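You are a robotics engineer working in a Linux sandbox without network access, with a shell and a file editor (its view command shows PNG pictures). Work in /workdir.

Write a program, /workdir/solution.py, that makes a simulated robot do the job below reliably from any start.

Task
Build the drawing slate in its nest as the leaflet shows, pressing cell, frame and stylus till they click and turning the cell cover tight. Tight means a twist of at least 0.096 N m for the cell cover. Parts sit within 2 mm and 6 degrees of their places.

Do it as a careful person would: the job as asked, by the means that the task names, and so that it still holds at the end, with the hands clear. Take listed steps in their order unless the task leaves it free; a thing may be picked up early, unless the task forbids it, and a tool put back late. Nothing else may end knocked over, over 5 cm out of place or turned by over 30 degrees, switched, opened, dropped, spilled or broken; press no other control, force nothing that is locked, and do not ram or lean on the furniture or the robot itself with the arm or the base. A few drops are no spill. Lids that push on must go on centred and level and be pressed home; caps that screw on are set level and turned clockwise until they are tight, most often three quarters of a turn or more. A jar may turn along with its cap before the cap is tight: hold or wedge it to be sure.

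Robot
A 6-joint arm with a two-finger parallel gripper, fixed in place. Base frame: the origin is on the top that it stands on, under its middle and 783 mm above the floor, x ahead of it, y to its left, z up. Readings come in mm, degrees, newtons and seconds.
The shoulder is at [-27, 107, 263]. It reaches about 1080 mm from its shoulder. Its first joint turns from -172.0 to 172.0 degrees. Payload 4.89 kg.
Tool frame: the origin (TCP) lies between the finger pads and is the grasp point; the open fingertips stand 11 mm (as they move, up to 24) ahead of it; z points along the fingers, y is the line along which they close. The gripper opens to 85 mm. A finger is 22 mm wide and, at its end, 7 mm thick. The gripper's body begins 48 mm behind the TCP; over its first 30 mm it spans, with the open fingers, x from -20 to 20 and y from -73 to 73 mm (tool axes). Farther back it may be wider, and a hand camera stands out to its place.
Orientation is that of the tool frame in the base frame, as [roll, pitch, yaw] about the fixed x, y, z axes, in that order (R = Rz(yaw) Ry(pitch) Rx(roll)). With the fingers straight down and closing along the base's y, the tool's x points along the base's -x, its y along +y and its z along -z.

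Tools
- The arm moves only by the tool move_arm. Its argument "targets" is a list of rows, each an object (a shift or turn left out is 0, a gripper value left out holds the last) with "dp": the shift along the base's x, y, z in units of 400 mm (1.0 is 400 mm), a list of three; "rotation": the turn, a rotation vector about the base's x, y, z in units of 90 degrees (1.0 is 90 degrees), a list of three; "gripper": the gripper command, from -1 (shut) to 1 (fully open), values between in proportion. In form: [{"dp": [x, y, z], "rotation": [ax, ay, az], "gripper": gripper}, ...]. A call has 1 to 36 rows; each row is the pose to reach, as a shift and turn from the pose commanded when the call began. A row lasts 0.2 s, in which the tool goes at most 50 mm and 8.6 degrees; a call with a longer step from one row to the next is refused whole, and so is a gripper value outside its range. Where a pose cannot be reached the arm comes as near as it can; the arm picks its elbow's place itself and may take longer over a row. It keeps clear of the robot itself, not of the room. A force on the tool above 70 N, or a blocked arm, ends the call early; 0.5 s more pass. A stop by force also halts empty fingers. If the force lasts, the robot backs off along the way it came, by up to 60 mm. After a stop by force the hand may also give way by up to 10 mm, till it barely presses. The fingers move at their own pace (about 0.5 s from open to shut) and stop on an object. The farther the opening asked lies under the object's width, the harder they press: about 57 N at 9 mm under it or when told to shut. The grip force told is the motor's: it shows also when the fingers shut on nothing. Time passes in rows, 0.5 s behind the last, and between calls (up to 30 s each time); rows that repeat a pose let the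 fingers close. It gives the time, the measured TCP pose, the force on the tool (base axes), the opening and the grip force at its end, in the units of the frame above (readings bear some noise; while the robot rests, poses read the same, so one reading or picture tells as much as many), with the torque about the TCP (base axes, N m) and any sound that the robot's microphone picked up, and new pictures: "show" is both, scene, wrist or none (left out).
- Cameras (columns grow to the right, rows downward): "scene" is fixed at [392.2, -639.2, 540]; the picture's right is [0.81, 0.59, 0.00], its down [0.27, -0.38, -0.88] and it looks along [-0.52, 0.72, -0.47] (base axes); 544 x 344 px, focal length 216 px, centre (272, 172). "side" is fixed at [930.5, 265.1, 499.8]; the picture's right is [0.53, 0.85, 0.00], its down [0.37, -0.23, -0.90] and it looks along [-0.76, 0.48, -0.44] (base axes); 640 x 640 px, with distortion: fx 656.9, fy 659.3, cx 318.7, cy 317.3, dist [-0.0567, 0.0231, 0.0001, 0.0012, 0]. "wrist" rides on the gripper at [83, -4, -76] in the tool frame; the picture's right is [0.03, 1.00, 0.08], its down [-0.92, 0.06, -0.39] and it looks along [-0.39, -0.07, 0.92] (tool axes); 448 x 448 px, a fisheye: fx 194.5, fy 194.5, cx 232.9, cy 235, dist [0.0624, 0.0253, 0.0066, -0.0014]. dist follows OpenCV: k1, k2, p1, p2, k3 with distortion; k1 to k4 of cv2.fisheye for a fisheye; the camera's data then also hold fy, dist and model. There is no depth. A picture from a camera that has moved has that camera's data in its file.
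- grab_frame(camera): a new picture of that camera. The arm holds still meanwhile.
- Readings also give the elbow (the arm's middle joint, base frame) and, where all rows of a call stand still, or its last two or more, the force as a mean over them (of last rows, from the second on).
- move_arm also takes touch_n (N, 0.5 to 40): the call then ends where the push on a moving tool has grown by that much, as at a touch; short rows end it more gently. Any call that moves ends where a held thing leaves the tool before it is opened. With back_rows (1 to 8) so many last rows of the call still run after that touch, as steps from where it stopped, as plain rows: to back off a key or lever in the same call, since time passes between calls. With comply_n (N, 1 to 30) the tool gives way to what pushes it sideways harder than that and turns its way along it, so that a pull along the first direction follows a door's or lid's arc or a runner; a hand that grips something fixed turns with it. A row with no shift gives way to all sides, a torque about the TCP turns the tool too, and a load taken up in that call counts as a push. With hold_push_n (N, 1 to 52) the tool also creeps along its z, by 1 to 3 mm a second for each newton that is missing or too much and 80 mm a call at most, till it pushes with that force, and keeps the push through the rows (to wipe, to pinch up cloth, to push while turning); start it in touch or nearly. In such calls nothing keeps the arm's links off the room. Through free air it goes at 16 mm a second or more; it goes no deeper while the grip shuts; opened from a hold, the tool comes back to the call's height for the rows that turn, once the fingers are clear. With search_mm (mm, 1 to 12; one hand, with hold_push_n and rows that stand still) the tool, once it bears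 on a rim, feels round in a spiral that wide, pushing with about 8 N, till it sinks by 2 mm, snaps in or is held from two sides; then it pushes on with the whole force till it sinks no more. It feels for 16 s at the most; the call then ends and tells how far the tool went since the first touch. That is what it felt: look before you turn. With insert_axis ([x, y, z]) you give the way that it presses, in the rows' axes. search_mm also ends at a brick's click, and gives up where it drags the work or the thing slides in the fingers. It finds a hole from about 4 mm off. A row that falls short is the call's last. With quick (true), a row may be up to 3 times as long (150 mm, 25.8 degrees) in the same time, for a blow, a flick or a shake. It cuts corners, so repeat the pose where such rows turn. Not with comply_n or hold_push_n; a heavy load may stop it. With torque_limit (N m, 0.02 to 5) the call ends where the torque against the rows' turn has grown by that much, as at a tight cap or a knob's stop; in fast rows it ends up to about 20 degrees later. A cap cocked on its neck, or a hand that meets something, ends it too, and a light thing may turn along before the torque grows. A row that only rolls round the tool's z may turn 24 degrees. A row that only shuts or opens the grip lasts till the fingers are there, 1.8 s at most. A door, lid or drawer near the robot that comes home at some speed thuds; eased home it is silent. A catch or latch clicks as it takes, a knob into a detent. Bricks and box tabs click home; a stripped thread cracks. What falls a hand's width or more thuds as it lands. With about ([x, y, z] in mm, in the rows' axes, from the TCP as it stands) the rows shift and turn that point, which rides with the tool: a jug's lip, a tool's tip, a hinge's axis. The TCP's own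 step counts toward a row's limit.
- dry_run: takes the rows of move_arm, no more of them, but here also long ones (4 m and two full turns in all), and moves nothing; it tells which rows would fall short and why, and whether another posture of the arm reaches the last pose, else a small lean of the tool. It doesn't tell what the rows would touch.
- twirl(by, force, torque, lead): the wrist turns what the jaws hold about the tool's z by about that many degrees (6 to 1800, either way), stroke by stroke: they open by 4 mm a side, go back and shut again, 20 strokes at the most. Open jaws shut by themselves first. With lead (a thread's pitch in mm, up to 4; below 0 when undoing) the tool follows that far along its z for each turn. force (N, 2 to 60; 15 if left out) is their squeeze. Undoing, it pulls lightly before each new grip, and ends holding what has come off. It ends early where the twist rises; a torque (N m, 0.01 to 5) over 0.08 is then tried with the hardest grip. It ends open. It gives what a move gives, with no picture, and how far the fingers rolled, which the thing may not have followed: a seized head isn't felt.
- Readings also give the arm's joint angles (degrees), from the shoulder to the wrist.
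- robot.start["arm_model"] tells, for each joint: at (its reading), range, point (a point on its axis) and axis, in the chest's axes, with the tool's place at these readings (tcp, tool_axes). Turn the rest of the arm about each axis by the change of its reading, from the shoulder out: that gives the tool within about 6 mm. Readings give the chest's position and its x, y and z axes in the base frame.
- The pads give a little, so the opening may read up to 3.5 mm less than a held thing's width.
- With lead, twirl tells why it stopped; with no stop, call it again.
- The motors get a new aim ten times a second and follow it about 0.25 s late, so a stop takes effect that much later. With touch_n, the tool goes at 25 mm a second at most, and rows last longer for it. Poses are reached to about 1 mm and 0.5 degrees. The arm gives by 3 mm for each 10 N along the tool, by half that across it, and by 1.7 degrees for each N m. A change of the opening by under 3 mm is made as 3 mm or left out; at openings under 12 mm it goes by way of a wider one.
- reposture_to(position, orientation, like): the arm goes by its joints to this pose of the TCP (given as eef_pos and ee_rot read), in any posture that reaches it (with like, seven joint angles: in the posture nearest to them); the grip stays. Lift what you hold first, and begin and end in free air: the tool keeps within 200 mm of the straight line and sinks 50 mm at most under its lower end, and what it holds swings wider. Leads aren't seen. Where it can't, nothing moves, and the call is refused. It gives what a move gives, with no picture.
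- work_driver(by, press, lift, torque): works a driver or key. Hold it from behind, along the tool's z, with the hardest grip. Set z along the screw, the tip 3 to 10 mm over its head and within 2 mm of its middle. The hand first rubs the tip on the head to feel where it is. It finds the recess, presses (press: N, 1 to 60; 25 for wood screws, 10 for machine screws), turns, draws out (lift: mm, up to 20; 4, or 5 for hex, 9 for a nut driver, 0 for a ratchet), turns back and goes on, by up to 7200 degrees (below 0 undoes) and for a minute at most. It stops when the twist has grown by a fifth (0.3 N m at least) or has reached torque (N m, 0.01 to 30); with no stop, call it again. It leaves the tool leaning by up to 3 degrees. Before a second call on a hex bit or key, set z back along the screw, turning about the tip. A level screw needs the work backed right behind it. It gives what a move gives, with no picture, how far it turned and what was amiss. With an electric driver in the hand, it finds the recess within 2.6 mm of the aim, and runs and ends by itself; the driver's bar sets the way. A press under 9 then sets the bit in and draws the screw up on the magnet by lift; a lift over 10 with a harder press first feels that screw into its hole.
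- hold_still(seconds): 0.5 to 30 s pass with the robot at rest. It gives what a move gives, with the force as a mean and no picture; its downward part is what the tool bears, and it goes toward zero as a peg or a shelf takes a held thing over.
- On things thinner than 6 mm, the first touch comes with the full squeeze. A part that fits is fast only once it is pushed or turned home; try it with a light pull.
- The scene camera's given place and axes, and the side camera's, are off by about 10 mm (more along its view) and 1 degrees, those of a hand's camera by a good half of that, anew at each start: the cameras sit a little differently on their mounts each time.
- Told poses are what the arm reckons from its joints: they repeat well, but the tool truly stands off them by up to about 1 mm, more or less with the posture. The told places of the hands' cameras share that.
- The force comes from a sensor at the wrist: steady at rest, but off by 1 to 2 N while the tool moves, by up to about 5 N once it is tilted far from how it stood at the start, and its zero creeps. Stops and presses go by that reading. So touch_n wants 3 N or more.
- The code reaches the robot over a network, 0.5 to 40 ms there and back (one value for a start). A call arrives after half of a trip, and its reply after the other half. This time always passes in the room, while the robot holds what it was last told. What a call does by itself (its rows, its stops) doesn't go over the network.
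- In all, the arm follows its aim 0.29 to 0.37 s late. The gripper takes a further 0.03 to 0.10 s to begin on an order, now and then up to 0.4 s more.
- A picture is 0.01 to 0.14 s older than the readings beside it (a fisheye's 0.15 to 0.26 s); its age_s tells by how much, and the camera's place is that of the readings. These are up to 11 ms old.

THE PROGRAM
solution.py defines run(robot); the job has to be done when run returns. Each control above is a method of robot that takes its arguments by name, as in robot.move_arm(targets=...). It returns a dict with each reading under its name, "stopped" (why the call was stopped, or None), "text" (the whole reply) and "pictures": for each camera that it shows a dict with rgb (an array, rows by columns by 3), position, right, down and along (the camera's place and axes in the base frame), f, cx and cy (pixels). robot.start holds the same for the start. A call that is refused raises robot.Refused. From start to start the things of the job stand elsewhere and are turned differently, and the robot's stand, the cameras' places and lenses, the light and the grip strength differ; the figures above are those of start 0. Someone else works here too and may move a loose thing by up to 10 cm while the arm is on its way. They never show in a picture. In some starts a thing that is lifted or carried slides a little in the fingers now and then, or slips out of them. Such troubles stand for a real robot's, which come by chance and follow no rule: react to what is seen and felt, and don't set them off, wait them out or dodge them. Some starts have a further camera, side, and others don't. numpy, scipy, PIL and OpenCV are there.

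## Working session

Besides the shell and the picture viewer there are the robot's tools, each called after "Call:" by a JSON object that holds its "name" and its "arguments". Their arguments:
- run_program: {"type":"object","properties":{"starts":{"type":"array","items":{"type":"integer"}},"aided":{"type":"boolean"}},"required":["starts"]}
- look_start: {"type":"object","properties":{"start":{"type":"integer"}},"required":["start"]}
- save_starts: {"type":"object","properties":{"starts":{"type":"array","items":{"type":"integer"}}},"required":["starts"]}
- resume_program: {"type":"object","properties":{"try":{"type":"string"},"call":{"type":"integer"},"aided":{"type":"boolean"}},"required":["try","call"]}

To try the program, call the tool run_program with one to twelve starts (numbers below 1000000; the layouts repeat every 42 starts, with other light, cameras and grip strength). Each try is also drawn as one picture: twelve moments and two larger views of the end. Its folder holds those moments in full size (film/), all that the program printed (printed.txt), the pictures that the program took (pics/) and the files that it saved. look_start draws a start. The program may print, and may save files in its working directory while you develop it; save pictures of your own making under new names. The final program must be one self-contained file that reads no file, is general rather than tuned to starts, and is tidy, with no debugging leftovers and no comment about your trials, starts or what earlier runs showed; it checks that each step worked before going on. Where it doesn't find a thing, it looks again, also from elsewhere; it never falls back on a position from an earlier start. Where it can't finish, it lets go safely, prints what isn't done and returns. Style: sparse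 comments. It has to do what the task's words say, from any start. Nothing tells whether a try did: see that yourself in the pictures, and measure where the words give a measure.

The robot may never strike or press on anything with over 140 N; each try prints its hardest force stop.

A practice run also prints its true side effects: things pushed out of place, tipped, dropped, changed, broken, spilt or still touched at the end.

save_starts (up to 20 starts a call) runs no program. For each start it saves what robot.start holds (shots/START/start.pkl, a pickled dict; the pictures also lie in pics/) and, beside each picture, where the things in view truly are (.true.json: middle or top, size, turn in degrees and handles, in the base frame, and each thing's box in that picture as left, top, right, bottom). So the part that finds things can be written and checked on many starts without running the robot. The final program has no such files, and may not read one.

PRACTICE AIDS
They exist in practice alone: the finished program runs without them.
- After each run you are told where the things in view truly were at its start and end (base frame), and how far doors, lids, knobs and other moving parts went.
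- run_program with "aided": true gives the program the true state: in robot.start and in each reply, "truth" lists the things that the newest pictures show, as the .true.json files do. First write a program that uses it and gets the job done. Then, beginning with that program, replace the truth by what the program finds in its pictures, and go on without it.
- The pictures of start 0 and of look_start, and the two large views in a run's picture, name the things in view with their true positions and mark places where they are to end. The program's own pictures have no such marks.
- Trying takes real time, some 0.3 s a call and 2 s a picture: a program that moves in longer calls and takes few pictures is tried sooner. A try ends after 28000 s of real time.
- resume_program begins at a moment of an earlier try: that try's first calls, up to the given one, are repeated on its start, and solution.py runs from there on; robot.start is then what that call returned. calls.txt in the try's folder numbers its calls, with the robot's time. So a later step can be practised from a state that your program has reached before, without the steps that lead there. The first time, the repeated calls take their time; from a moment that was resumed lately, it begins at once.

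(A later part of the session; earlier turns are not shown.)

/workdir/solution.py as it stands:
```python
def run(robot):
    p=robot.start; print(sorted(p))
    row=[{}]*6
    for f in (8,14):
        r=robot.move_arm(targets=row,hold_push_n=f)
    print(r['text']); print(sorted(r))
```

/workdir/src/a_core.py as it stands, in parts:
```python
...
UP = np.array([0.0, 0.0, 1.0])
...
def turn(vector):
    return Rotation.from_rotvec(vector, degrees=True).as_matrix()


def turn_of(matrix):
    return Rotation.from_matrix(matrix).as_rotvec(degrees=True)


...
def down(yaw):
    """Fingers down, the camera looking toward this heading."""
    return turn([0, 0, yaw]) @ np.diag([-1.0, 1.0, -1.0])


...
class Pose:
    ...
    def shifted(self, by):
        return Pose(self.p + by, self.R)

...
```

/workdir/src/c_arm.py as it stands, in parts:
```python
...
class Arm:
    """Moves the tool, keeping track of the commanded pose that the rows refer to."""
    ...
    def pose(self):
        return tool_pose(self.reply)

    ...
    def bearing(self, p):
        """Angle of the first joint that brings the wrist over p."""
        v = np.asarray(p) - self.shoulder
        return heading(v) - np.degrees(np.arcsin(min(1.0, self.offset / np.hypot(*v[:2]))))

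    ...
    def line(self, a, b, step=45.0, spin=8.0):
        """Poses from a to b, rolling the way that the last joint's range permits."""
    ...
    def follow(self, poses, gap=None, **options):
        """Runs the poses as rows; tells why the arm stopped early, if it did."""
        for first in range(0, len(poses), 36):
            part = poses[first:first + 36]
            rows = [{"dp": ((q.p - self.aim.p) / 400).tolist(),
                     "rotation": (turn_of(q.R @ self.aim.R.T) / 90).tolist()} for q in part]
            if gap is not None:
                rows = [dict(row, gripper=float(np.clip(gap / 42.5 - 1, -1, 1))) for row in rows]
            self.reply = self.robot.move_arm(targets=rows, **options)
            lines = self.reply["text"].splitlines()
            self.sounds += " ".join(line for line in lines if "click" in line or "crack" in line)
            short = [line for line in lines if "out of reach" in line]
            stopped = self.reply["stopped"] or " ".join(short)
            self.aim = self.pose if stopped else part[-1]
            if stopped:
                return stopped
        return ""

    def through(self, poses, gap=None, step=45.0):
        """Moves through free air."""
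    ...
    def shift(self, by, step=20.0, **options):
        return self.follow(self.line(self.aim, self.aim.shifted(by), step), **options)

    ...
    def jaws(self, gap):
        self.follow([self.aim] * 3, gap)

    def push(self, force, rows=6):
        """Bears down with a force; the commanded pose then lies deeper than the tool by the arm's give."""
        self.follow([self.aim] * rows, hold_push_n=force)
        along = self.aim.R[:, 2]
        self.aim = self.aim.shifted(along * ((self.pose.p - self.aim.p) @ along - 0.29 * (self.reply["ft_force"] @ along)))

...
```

Call:
{"name": "resume_program", "arguments": {"try": "014_start1", "call": 165}}

```text
start 1: the program ran to its end; ended at 263 s after 2 calls; force stops 0; side effects: slate cell is still touched; picture: runs/015_start1/film.png
truly, at the start (base frame, mm): round magnet middle [331.0, 836.0, 6.0], turned -132.0 degrees; round magnet middle [293.0, 744.0, 6.0], turned -123.0 degrees; slate circuit board middle [128.0, 551.0, 6.0], turned 83.0 degrees; erase key middle [246.0, 796.0, -3.0], turned -107.0 degrees; lock slider middle [228.0, 608.0, -2.0], turned -64.0 degrees; screen panel middle [110.0, 448.0, 6.0], turned -112.0 degrees; coin cell middle [259.0, 651.0, 5.0], turned 67.0 degrees; slate frame middle [50.0, 557.0, 7.0], turned -110.0 degrees; cell cover middle [353.0, 747.0, -3.0], turned 25.0 degrees; stylus middle [277.0, 500.0, -6.0], turned 49.0 degrees; front shell middle [-176.0, 604.0, 1.0], turned 79.0 degrees; battery middle [-159.0, 647.0, 0.0], turned -99.0 degrees; toy handle number two middle [-171.0, 648.0, -3.0], turned -99.0 degrees; foam tray middle [-532.0, 536.0, 15.0], turned -100.0 degrees; slate parts board middle [82.0, 497.0, -1.0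], turned 78.0 degrees; foam tray middle [-486.0, 784.0, 15.0], turned -101.0 degrees
truly, at the end (base frame, mm): round magnet middle [140.0, 722.0, 3.0], turned -120.0 degrees; round magnet middle [149.0, 762.0, 3.0], turned -104.0 degrees; slate circuit board middle [160.0, 807.0, 6.0], turned 76.0 degrees; erase key middle [246.0, 796.0, -3.0], turned -107.0 degrees; lock slider middle [228.0, 608.0, -2.0], turned -64.0 degrees; screen panel middle [110.0, 448.0, 6.0], turned -112.0 degrees; coin cell middle [146.0, 810.0, 7.0], turned 16.0 degrees; slate frame middle [54.0, 557.0, 6.0], turned -109.0 degrees; cell cover middle [353.0, 747.0, -3.0], turned 25.0 degrees; stylus middle [277.0, 500.0, -6.0], turned 49.0 degrees; slate back middle [148.0, 758.0, 4.0], turned 77.0 degrees; small parts board middle [303.0, 769.0, -3.0], turned 71.0 degrees; slate leaflet middle [216.0, 1079.0, 129.0], turned 77.0 degrees; front shell middle [-135.0, 933.0, 1.0], turned 70.0 degrees; toy handle number three middle [-124.0, 976.0, -3.0], turned -108.0 degrees; slate parts board middle [82.0, 497.0, -1.0], turned 78.0 degrees
['arm_model', 'chest axes', 'chest position', 'ee_rot', 'eef_pos', 'elbow', 'finger_gap', 'ft_force', 'grasp_force', 'joint angles', "joints allow a turn about the tool's z of", 'mean force', 'moment', 'pictures', 'stopped', 'text', 'time']
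time: 262.9
eef_pos: [145.3, 810.5, 32.6]
ee_rot: [179.5, 0.1, -163.0]
ft_force: [-1.1, -1.8, 14.7]
mean force: [-1.4, -2.21, 12.49]
moment: [-0.07, -0.04, 0.02]
finger_gap: 0.0
grasp_force: 43.7
joint angles: [74.5, 59.8, 0.0, 61.5, 121.8, 89.8, 57.5]
elbow: [151.0, 356.1, 477.3]
joints allow a turn about the tool's z of: [110.0, -230.0]
chest position: [0.1, -0.0, 263.0]
chest axes: [[1.0, 0.0, 0.0001], [0.0, 1.0, 0.0004], [-0.0001, -0.0004, 1.0]]
heard: snap
['chest axes', 'chest position', 'ee_rot', 'eef_pos', 'elbow', 'finger_gap', 'ft_force', 'grasp_force', 'heard', 'joint angles', "joints allow a turn about the tool's z of", 'mean force', 'moment', 'pictures', 'stopped', 'text', 'time']
```

```bash
cd /workdir
python - <<'E'
s=open('src/c_arm.py').read()
s=s.replace('''            lines = self.reply["text"].splitlines()
            self.sounds += " ".join(line for line in lines if "click" in line or "crack" in line)
            short = [line for line in lines if "out of reach" in line]
''','''            self.sounds += str(self.reply.get("heard", ""))
            short = [line for line in self.reply["text"].splitlines() if "out of reach" in line]
''')
open('src/c_arm.py','w').write(s)
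E
cat > dev/exp2.py <<'E'
def run(robot):
    np.set_printoptions(suppress=True,precision=2)
    robot.start['pictures']=robot.grab_frame(camera='wrist')['pictures']
    arm=Arm(robot); c=arm.pose.p.copy(); tot=0
    def st(t): print(t,tot,arm.pose.p-c,round(arm.pose.yaw,1),arm.reply['ft_force'],arm.reply['moment'][2],arm.gap,(arm.reply['stopped'] or '')[:200],arm.sounds); arm.sounds=''
    def rot(a,step,**o):
        n=int(np.ceil(abs(a)/step)); rows=[Pose(arm.aim.p,turn([0,0,a*(i+1)/n])@arm.aim.R) for i in range(n)]
        r=arm.follow(rows,**o)
        if o: arm.aim=Pose(np.r_[arm.aim.p[:2],arm.pose.p[2]-.29*arm.reply['ft_force'][2]*(not r)],arm.aim.R)
        return r
    arm.jaws(14); arm.shift(UP*12); rot(180,8); arm.shift(-UP*11,4); arm.jaws(0); arm.push(4); st('start')
    for stroke in range(5):
        for i in range(4):
            r=rot(-45,3,hold_push_n=4,torque_limit=.07); tot+=45; st('t')
            if r: break
        if r: break
        arm.jaws(14); arm.shift(UP*12); rot(180,8); arm.shift(-UP*11,4); arm.jaws(0); arm.push(4); st('re')
    for i in range(8):
        arm.follow([arm.aim]*2); st('rest')
        if abs(arm.reply['moment'][2])>.6: break
        rot(-2,1); tot+=2
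    arm.jaws(14); arm.shift(UP*30); st('free')
E
cat src/a_core.py src/c_arm.py dev/exp2.py > solution.py
```

```text
(no output)
```

Call:
{"name": "resume_program", "arguments": {"try": "014_start1", "call": 321}}

```text
start 1: the program ran to its end; ended at 568 s after 39 calls; force stops 0; side effects: none; picture: runs/016_start1/film.png
truly, at the start (base frame, mm): round magnet middle [331.0, 836.0, 6.0], turned -132.0 degrees; round magnet middle [293.0, 744.0, 6.0], turned -123.0 degrees; slate circuit board middle [128.0, 551.0, 6.0], turned 83.0 degrees; erase key middle [246.0, 796.0, -3.0], turned -107.0 degrees; lock slider middle [228.0, 608.0, -2.0], turned -64.0 degrees; screen panel middle [110.0, 448.0, 6.0], turned -112.0 degrees; coin cell middle [259.0, 651.0, 5.0], turned 67.0 degrees; slate frame middle [50.0, 557.0, 7.0], turned -110.0 degrees; cell cover middle [353.0, 747.0, -3.0], turned 25.0 degrees; stylus middle [277.0, 500.0, -6.0], turned 49.0 degrees; front shell middle [-176.0, 604.0, 1.0], turned 79.0 degrees; battery middle [-159.0, 647.0, 0.0], turned -99.0 degrees; toy handle number two middle [-171.0, 648.0, -3.0], turned -99.0 degrees; foam tray middle [-532.0, 536.0, 15.0], turned -100.0 degrees; slate parts board middle [82.0, 497.0, -1.0], turned 78.0 degrees; foam tray middle [-486.0, 784.0, 15.0], turned -101.0 degrees
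truly, at the end (base frame, mm): round magnet middle [139.0, 722.0, 3.0], turned -118.0 degrees; round magnet middle [149.0, 762.0, 3.0], turned -102.0 degrees; slate circuit board middle [159.0, 807.0, 7.0], turned 76.0 degrees; erase key middle [175.0, 803.0, 12.0], turned -146.0 degrees; lock slider middle [186.0, 764.0, 8.0], turned -103.0 degrees; screen panel middle [144.0, 742.0, 8.0], turned -104.0 degrees; slate frame middle [148.0, 758.0, 13.0], turned 76.0 degrees; cell cover middle [145.0, 810.0, 17.0], turned 4.0 degrees; stylus middle [277.0, 500.0, -6.0], turned 49.0 degrees; slate back middle [148.0, 758.0, 4.0], turned 76.0 degrees; small parts board middle [303.0, 769.0, -3.0], turned 71.0 degrees; slate leaflet middle [216.0, 1079.0, 129.0], turned 77.0 degrees; front shell middle [-135.0, 933.0, 1.0], turned 70.0 degrees; toy handle number three middle [-124.0, 976.0, -3.0], turned -108.0 degrees; slate parts board middle [82.0, 497.0, -1.0], turned 78.0 degrees; toy handle number two middle [-171.0, 648.0, -3.0], turned -99.0 degrees
start 0 [ 0.3  0.3 -1.5] 17.0 [-0.7, -0.3, 2.6] 0.03 4.9  
t 45 [ 0.2  0.2 -1.8] -27.6 [-1.0, -1.2, 4.8] 0.03 4.9  
t 90 [ 0.2  0.2 -2. ] -72.9 [-1.1, -0.7, 3.1] 0.02 4.9  
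t 135 [-0.1  0.  -2.4] -117.8 [-1.2, -0.7, 3.2] 0.04 4.9  
t 180 [-0.1  0.1 -2.7] -162.7 [-0.8, -1.0, 5.2] 0.03 4.9  
re 180 [ 0.4  0.2 -2.9] 17.1 [-0.2, -0.5, 2.9] 0.03 4.9  
t 225 [ 0.4  0.1 -3.1] -27.6 [-0.9, 0.0, 3.1] 0.03 4.9  
t 270 [ 0.4  0.  -3.3] -72.9 [-1.3, -0.7, 2.6] 0.03 4.9  
t 315 [ 0.4 -0.2 -3.4] -117.8 [-1.1, -0.4, 3.3] 0.04 4.9  
t 360 [ 0.4 -0.1 -3.6] -161.6 [-0.5, -0.2, 1.0] -0.02 4.9 stopped in row 15: the torque grew by the amount asked; the commanded pose is now the measured one 
rest 360 [ 0.4 -0.1 -3.6] -161.6 [0.0, -0.6, 0.4] -0.01 4.9  
rest 362 [ 0.4 -0.1 -3.5] -163.3 [-0.3, -0.5, -0.2] 0.09 4.9  
rest 364 [ 0.4 -0.1 -3.6] -165.5 [-0.6, 0.0, -0.1] 0.13 4.9  
rest 366 [ 0.4 -0.1 -3.6] -167.5 [-0.7, 0.1, 0.1] 0.13 4.9  
rest 368 [ 0.4 -0.1 -3.6] -169.5 [-0.6, -0.4, -0.2] 0.15 4.9  
rest 370 [ 0.4 -0.1 -3.6] -171.5 [0.0, -0.5, 0.5] 0.17 4.9  
rest 372 [ 0.4 -0.1 -3.6] -173.5 [-0.7, -0.2, -0.3] 0.18 4.9  
rest 374 [ 0.4 -0.1 -3.6] -175.2 [-0.4, 0.2, 0.1] 0.18 4.9  
free 376 [ 0.2 -0.1 26.5] -177.8 [-0.6, 0.2, -0.2] -0.02 14.0
```

```bash
cd /workdir && tail -25 runs/016_start1/calls.txt | tr '\n' ';'
cat > dev/exp2.py <<'E'
def run(robot):
    np.set_printoptions(suppress=True,precision=2)
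    robot.start['pictures']=robot.grab_frame(camera='wrist')['pictures']
    arm=Arm(robot); c=arm.pose.p.copy(); tot=0
    def st(t):
        m=[]
        for i in range(4): arm.follow([arm.aim]); m.append(arm.reply['moment'][2])
        print(t,tot,(arm.pose.p-c)[2].round(1),round(arm.pose.yaw,1),m,arm.sounds)
    def rot(a,step,**o):
        n=int(np.ceil(abs(a)/step)); rows=[Pose(arm.aim.p,turn([0,0,a*(i+1)/n])@arm.aim.R) for i in range(n)]
        return arm.follow(rows,**o)
    st('0'); rot(8,2); st('back'); rot(-8,2)
    for i in range(26):
        st('r')
        if arm.sounds: break
        d=3 if i<10 else 6
        rot(-d,1); tot+=d
    arm.jaws(14); arm.shift(UP*30); st('free'); print(robot.hold_still(seconds=2)['text'])
E
cat src/a_core.py src/c_arm.py dev/exp2.py > solution.py
```

```text
336 525.8 s move_arm;337 531.9 s move_arm;338 533.7 s move_arm;339 537.4 s move_arm;340 541.0 s move_arm;341 544.6 s move_arm;342 548.5 s move_arm;343 549.5 s move_arm;344 550.5 s move_arm;345 551.6 s move_arm;346 552.6 s move_arm;347 553.7 s move_arm;348 554.7 s move_arm;349 555.8 s move_arm;350 556.8 s move_arm;351 557.9 s move_arm;352 558.9 s move_arm;353 560.0 s move_arm;354 561.0 s move_arm;355 562.0 s move_arm;356 563.1 s move_arm;357 564.1 s move_arm;358 565.2 s move_arm;359 566.6 s move_arm;360 567.7 s move_arm;
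```

Call:
{"name": "resume_program", "arguments": {"try": "016_start1", "call": 343}}

```text
start 1: the program ran to its end; ended at 699 s after 148 calls; force stops 0; side effects: slate frame is still touched; slate lid is still touched; slate leaflet is still touched; picture: runs/017_start1/film.png
truly, at the start (base frame, mm): round magnet middle [331.0, 836.0, 6.0], turned -132.0 degrees; round magnet middle [293.0, 744.0, 6.0], turned -123.0 degrees; slate circuit board middle [128.0, 551.0, 6.0], turned 83.0 degrees; erase key middle [246.0, 796.0, -3.0], turned -107.0 degrees; lock slider middle [228.0, 608.0, -2.0], turned -64.0 degrees; screen panel middle [110.0, 448.0, 6.0], turned -112.0 degrees; coin cell middle [259.0, 651.0, 5.0], turned 67.0 degrees; slate frame middle [50.0, 557.0, 7.0], turned -110.0 degrees; cell cover middle [353.0, 747.0, -3.0], turned 25.0 degrees; stylus middle [277.0, 500.0, -6.0], turned 49.0 degrees; front shell middle [-176.0, 604.0, 1.0], turned 79.0 degrees; battery middle [-159.0, 647.0, 0.0], turned -99.0 degrees; toy handle number two middle [-171.0, 648.0, -3.0], turned -99.0 degrees; foam tray middle [-532.0, 536.0, 15.0], turned -100.0 degrees; slate parts board middle [82.0, 497.0, -1.0], turned 78.0 degrees; foam tray middle [-486.0, 784.0, 15.0], turned -101.0 degrees
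truly, at the end (base frame, mm): erase key middle [180.0, 797.0, 38.0], turned -146.0 degrees; lock slider middle [189.0, 761.0, 24.0], turned -105.0 degrees; screen panel middle [147.0, 738.0, 24.0], turned -105.0 degrees; slate frame middle [151.0, 753.0, 32.0], turned 75.0 degrees; cell cover middle [151.0, 803.0, 48.0], turned 19.0 degrees; stylus middle [277.0, 500.0, -6.0], turned 49.0 degrees; slate back middle [150.0, 755.0, 24.0], turned 75.0 degrees; small parts board middle [303.0, 769.0, -3.0], turned 71.0 degrees; slate leaflet middle [225.0, 1073.0, 129.0], turned 80.0 degrees; battery middle [-113.0, 973.0, 0.0], turned -108.0 degrees; front shell middle [-135.0, 933.0, 1.0], turned 70.0 degrees; toy handle number three middle [-124.0, 976.0, -3.0], turned -108.0 degrees; slate parts board middle [82.0, 497.0, -1.0], turned 78.0 degrees; battery middle [-159.0, 647.0, 0.0], turned -99.0 degrees; toy handle number two middle [-171.0, 648.0, -3.0], turned -99.0 degrees; front shell middle [-176.0, 604.0, 1.0], turned 79.0 degrees
0 0 0.0 -161.6 [-0.01, 0.0, 0.0, 0.01] 
back 0 0.1 -154.0 [-0.07, -0.06, -0.06, -0.07] 
r 0 0.1 -161.6 [0.1, 0.09, 0.1, 0.1] 
r 3 0.0 -164.4 [0.13, 0.12, 0.13, 0.13] 
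r 6 0.0 -167.5 [0.15, 0.14, 0.14, 0.13] 
r 9 0.0 -170.3 [0.15, 0.16, 0.17, 0.17] 
r 12 0.0 -173.3 [0.18, 0.17, 0.17, 0.17] 
r 15 0.0 -176.3 [0.19, 0.19, 0.18, 0.19] 
r 18 0.0 -179.2 [0.21, 0.22, 0.22, 0.22] 
r 21 0.0 177.6 [0.25, 0.24, 0.25, 0.24] 
r 24 0.0 174.9 [0.32, 0.31, 0.32, 0.32] 
r 27 0.1 172.0 [0.45, 0.45, 0.43, 0.44] 
r 30 0.1 169.4 [0.53, 0.52, 0.52, 0.52] 
r 36 0.0 164.5 [1.28, 1.27, 1.25, 1.24] 
r 42 0.2 158.3 [1.23, 1.23, 1.22, 1.21] 
r 48 0.3 152.6 [1.23, 1.22, 1.2, 1.21] 
r 54 0.3 146.2 [1.19, 1.18, 1.18, 1.18] 
r 60 0.5 140.3 [1.11, 1.11, 1.12, 1.12] 
r 66 1.0 134.2 [1.07, 1.06, 1.06, 1.06] 
r 72 3.1 127.8 [0.89, 0.88, 0.87, 0.87] 
r 78 5.0 121.3 [0.48, 0.47, 0.47, 0.47] 
r 84 5.5 114.6 [-0.04, -0.04, -0.03, -0.02] 
r 90 5.8 108.5 [0.04, 0.03, 0.04, 0.03] 
r 96 6.2 102.7 [0.08, 0.07, 0.07, 0.06] 
r 102 6.2 96.5 [0.11, 0.1, 0.1, 0.1] 
r 108 6.4 90.6 [0.1, 0.1, 0.1, 0.09] 
r 114 6.6 84.6 [0.11, 0.1, 0.11, 0.1] 
r 120 7.7 79.2 [0.13, 0.12, 0.1, 0.11] 
free 126 33.6 78.8 [0.05, 0.05, 0.05, 0.05] 
time: 698.9
eef_pos: [146.7, 813.3, 74.1]
ee_rot: [-179.1, -0.9, 78.8]
ft_force: [-2.7, 12.8, 3.0]
mean force: [-2.73, 12.86, 3.1]
moment: [0.24, -0.01, 0.05]
finger_gap: 14.3
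grasp_force: 0.0
joint angles: [74.2, 56.7, 0.0, 60.8, 118.3, 89.0, 175.4]
elbow: [150.1, 344.1, 496.0]
chest position: [0.1, 0.1, 263.0]
chest axes: [[1.0, 0.0, 0.0], [0.0, 1.0, 0.0001], [0.0, -0.0001, 1.0]]
```

```bash
cd /workdir
cat > dev/exp2.py <<'E'
def run(robot):
    np.set_printoptions(suppress=True,precision=1,linewidth=200)
    arm=Arm(robot)
    for rad in (520,800):
        b=arm.bearing(arm.pose.p); Z=turn([0,0,b]); G=Pose(np.r_[arm.shoulder[:2],0]+Z@[rad,arm.offset,330],down(b))
        def err(g): return np.r_[(arm.pose.p-g.p)@Z,turn_of(arm.pose.R@g.R.T)[2]]
        for mode in ('touch1','touch1','plain1','plain3','loop','loop'):
            arm.through([G.shifted(Z@[0,20,20]),G]); g=G; E=[err(g)]
            for i in range(6):
                c=(g.p-arm.pose.p)*[1,1,0]*(mode=='loop'); g=g.shifted(-3*UP)
                arm.shift(c-3*UP,3.2 if mode=='plain3' else 1.1,**({} if 'plain' in mode else dict(touch_n=3.5))); E.append(err(g))
            arm.follow([arm.aim]*3); E.append(err(g)); E=np.array(E).T
            print(rad,mode,'r',E[0],'t',E[1],'z',E[2])
        for d in (.3,.6,1,1.5,2.5,4):
            E=[]
            for s in (1,-1,1,-1):
                arm.follow([arm.aim.shifted(Z@[0,s*d,0])]); E.append(err(arm.aim)[1])
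            print(d,np.array(E),end=';')
        print()
E
cat src/a_core.py src/c_arm.py dev/exp2.py > solution.py
```

```text
(no output)
```

Call:
{"name": "run_program", "arguments": {"starts": [0], "aided": true}}

```text
start 0: the program ran to its end; ended at 163 s after 144 calls; force stops 0; side effects: none; picture: runs/018_start0/film.png
truly, at the start (base frame, mm): round magnet middle [321.0, 643.0, 13.0], turned -79.0 degrees; round magnet middle [302.0, 838.0, 13.0], turned -101.0 degrees; slate circuit board middle [272.0, 504.0, 13.0], turned 92.0 degrees; erase key middle [242.0, 746.0, 3.0], turned -138.0 degrees; lock slider middle [256.0, 639.0, 6.0], turned 97.0 degrees; screen panel middle [267.0, 394.0, 13.0], turned -97.0 degrees; coin cell middle [310.0, 737.0, 12.0], turned -89.0 degrees; slate frame middle [83.0, 487.0, 11.0], turned -97.0 degrees; cell cover middle [315.0, 877.0, 10.0], turned -15.0 degrees; stylus middle [394.0, 484.0, 1.0], turned 111.0 degrees; slate parts board middle [235.0, 437.0, 6.0], turned 91.0 degrees
truly, at the end (base frame, mm): round magnet middle [321.0, 643.0, 13.0], turned -79.0 degrees; round magnet middle [302.0, 838.0, 13.0], turned -101.0 degrees; slate circuit board middle [272.0, 504.0, 13.0], turned 92.0 degrees; erase key middle [242.0, 746.0, 3.0], turned -138.0 degrees; lock slider middle [256.0, 639.0, 6.0], turned 97.0 degrees; screen panel middle [267.0, 394.0, 13.0], turned -97.0 degrees; coin cell middle [310.0, 737.0, 12.0], turned -89.0 degrees; slate frame middle [83.0, 487.0, 11.0], turned -97.0 degrees; cell cover middle [315.0, 877.0, 10.0], turned -15.0 degrees; stylus middle [394.0, 484.0, 1.0], turned 111.0 degrees; small parts board middle [309.0, 764.0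, 4.0], turned 95.0 degrees
520 touch1 r [ 0.3  0.1 -0.1 -0.1 -0.1  0.1  0.   0. ] t [0.4 0.4 0.3 0.3 0.3 0.3 0.3 0.3] z [-0.2 -0.4 -0.2 -0.2  0.  -0.2 -0.2 -0.1]
520 touch1 r [-0.3 -0.2 -0.2 -0.2 -0.2 -0.  -0.2 -0.2] t [-0.1 -0.2 -0.2 -0.2 -0.5 -0.4 -0.2 -0.2] z [ 0.5  0.3  0.   0.1 -0.1  0.   0.   0. ]
520 plain1 r [-0.1 -0.2  0.  -0.1  0.1  0.2 -0.2 -0.2] t [-0.  -0.1 -0.  -0.   0.1 -0.   0.   0. ] z [-0.1  0.2  0.3  0.3  0.  -0.2 -0.2 -0.1]
520 plain3 r [-0.5 -0.4 -0.6 -0.4 -0.4 -0.3 -0.4 -0.3] t [0.3 0.2 0.4 0.4 0.2 0.2 0.3 0.4] z [ 0.5 -0.1 -0.3 -0.2 -0.3  0.1 -0.1  0. ]
520 loop r [-0.3  0.6 -0.5  0.4 -0.3 -0.2  0.5  0.5] t [ 0.4 -0.5  0.1  0.2 -0.6  0.7 -0.3 -0.3] z [ 0.3  0.2 -0.1 -0.3  0.  -0.6 -0.1  0. ]
520 loop r [ 0.   0.3  0.2 -0.   0.4 -0.6  0.4  0.3] t [ 0.3 -0.6  0.2  0.   0.1  0.2 -1.  -0.9] z [-0.1  0.   0.  -0.1 -0.3  0.2  0.1  0.2]
0.3 [0.1 0.4 0.1 0.4];0.6 [-0.2  0.4 -0.2  0.4];1 [-0.6  0.4 -0.6  0.4];1.5 [-0.1 -0.3  0.3 -0.5];2.5 [-0.   0.  -0.6 -0.2];4 [ 0.  -0.1 -0.2 -0.3];
800 touch1 r [0.3 0.3 0.3 0.4 0.4 0.4 0.4 0.4] t [-0.2 -0.3 -0.   0.1 -0.2  0.2  0.   0.1] z [ 0.   0.  -0.2 -0.6 -0.3 -0.3 -0.5 -0.4]
800 touch1 r [0.7 0.5 0.5 0.4 0.5 0.5 0.5 0.5] t [-0.  -0.  -0.1  0.  -0.2 -0.2 -0.  -0. ] z [ 0.2 -0.1 -0.1 -0.3 -0.2  0.3  0.3  0.4]
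800 plain1 r [0.7 0.5 0.7 0.7 0.4 0.6 0.7 0.7] t [ 0.   0.1  0.2  0.2 -0.1  0.   0.1  0.1] z [-0.3 -0.2 -0.5 -0.2 -0.4 -0.3 -0.3 -0.2]
800 plain3 r [0.6 0.7 0.7 0.6 0.5 0.5 0.7 0.7] t [-0.1 -0.  -0.2 -0.1 -0.   0.1  0.1  0.1] z [ 0.   0.1  0.1 -0.4 -0.5  0.1  0.   0.1]
800 loop r [ 0.7 -0.4  0.5 -0.2 -0.5  0.7 -0.5 -0.5] t [ 0.1  0.2 -0.8  0.2  0.3  0.   0.3  0.3] z [ 0.2 -0.1 -0.2 -0.2 -0.2  0.4  0.3  0.3]
800 loop r [ 0.7 -0.3  0.8 -0.4 -0.3  0.2  0.4  0.4] t [-0.8  0.1  0.1  0.1  0.  -0.   0.2  0.2] z [ 0.1  0.1 -0.1  0.2 -0.3  0.  -0.2 -0.1]
0.3 [-0.7 -0.4 -0.6 -0.5];0.6 [-0.9 -0.5 -1.  -0.5];1 [-0.4 -0.5 -0.3 -0.5];1.5 [-1.  -0.6 -0.3 -0.6];2.5 [-0.4 -0.6 -0.3 -0.7];4 [-0.4 -0.8 -0.6 -0.8];
```

```bash
cd /workdir && cat > dev/exp2.py <<'E'
import pickle
def run(robot):
    arm=Arm(robot); D={}
    b=arm.bearing(arm.pose.p); Z=turn([0,0,b]); G=Pose(np.r_[arm.shoulder[:2],0]+Z@[760,arm.offset,330],down(b))
    def rec(k): D.setdefault(k,[]).append(np.r_[arm.aim.p-G.p,arm.pose.p-G.p,turn_of(arm.pose.R@G.R.T)])
    for n,d in (('x',np.eye(3)[0]),('y',np.eye(3)[1]),('z',UP),('t',Z[:,1])):
        arm.follow(arm.line(arm.aim,G)+[G]*2)
        for s in [1]*25+[-1]*25: arm.follow([arm.aim.shifted(d*.2*s)]); rec(n)
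    rng=np.random.default_rng(0)
    for i in range(25):
        arm.follow([G.shifted([0,3,4])]*2+[G]*2); rec('same')
    for i in range(25):
        arm.follow([G.shifted(rng.normal(size=3)*5)]*2+[G]*2); rec('rand')
    pickle.dump(D,open('log.pkl','wb'))
E
cat src/a_core.py src/c_arm.py dev/exp2.py > solution.py; python -c "import matplotlib"
```

```text
Traceback (most recent call last):
  File "<string>", line 1, in <module>
    import matplotlib
ModuleNotFoundError: No module named 'matplotlib'
```

Call:
{"name": "run_program", "arguments": {"starts": [0], "aided": true}}

```text
start 0: the program ran to its end; ended at 255 s after 254 calls; force stops 0; side effects: none; picture: runs/019_start0/film.png
truly, at the start (base frame, mm): round magnet middle [321.0, 643.0, 13.0], turned -79.0 degrees; round magnet middle [302.0, 838.0, 13.0], turned -101.0 degrees; slate circuit board middle [272.0, 504.0, 13.0], turned 92.0 degrees; erase key middle [242.0, 746.0, 3.0], turned -138.0 degrees; lock slider middle [256.0, 639.0, 6.0], turned 97.0 degrees; screen panel middle [267.0, 394.0, 13.0], turned -97.0 degrees; coin cell middle [310.0, 737.0, 12.0], turned -89.0 degrees; slate frame middle [83.0, 487.0, 11.0], turned -97.0 degrees; cell cover middle [315.0, 877.0, 10.0], turned -15.0 degrees; stylus middle [394.0, 484.0, 1.0], turned 111.0 degrees; slate parts board middle [235.0, 437.0, 6.0], turned 91.0 degrees
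truly, at the end (base frame, mm): round magnet middle [321.0, 643.0, 13.0], turned -79.0 degrees; round magnet middle [302.0, 838.0, 13.0], turned -101.0 degrees; slate circuit board middle [272.0, 504.0, 13.0], turned 92.0 degrees; erase key middle [242.0, 746.0, 3.0], turned -138.0 degrees; lock slider middle [256.0, 639.0, 6.0], turned 97.0 degrees; screen panel middle [267.0, 394.0, 13.0], turned -97.0 degrees; coin cell middle [310.0, 737.0, 12.0], turned -89.0 degrees; slate frame middle [83.0, 487.0, 11.0], turned -97.0 degrees; cell cover middle [315.0, 877.0, 10.0], turned -15.0 degrees; stylus middle [394.0, 484.0, 1.0], turned 111.0 degrees
```

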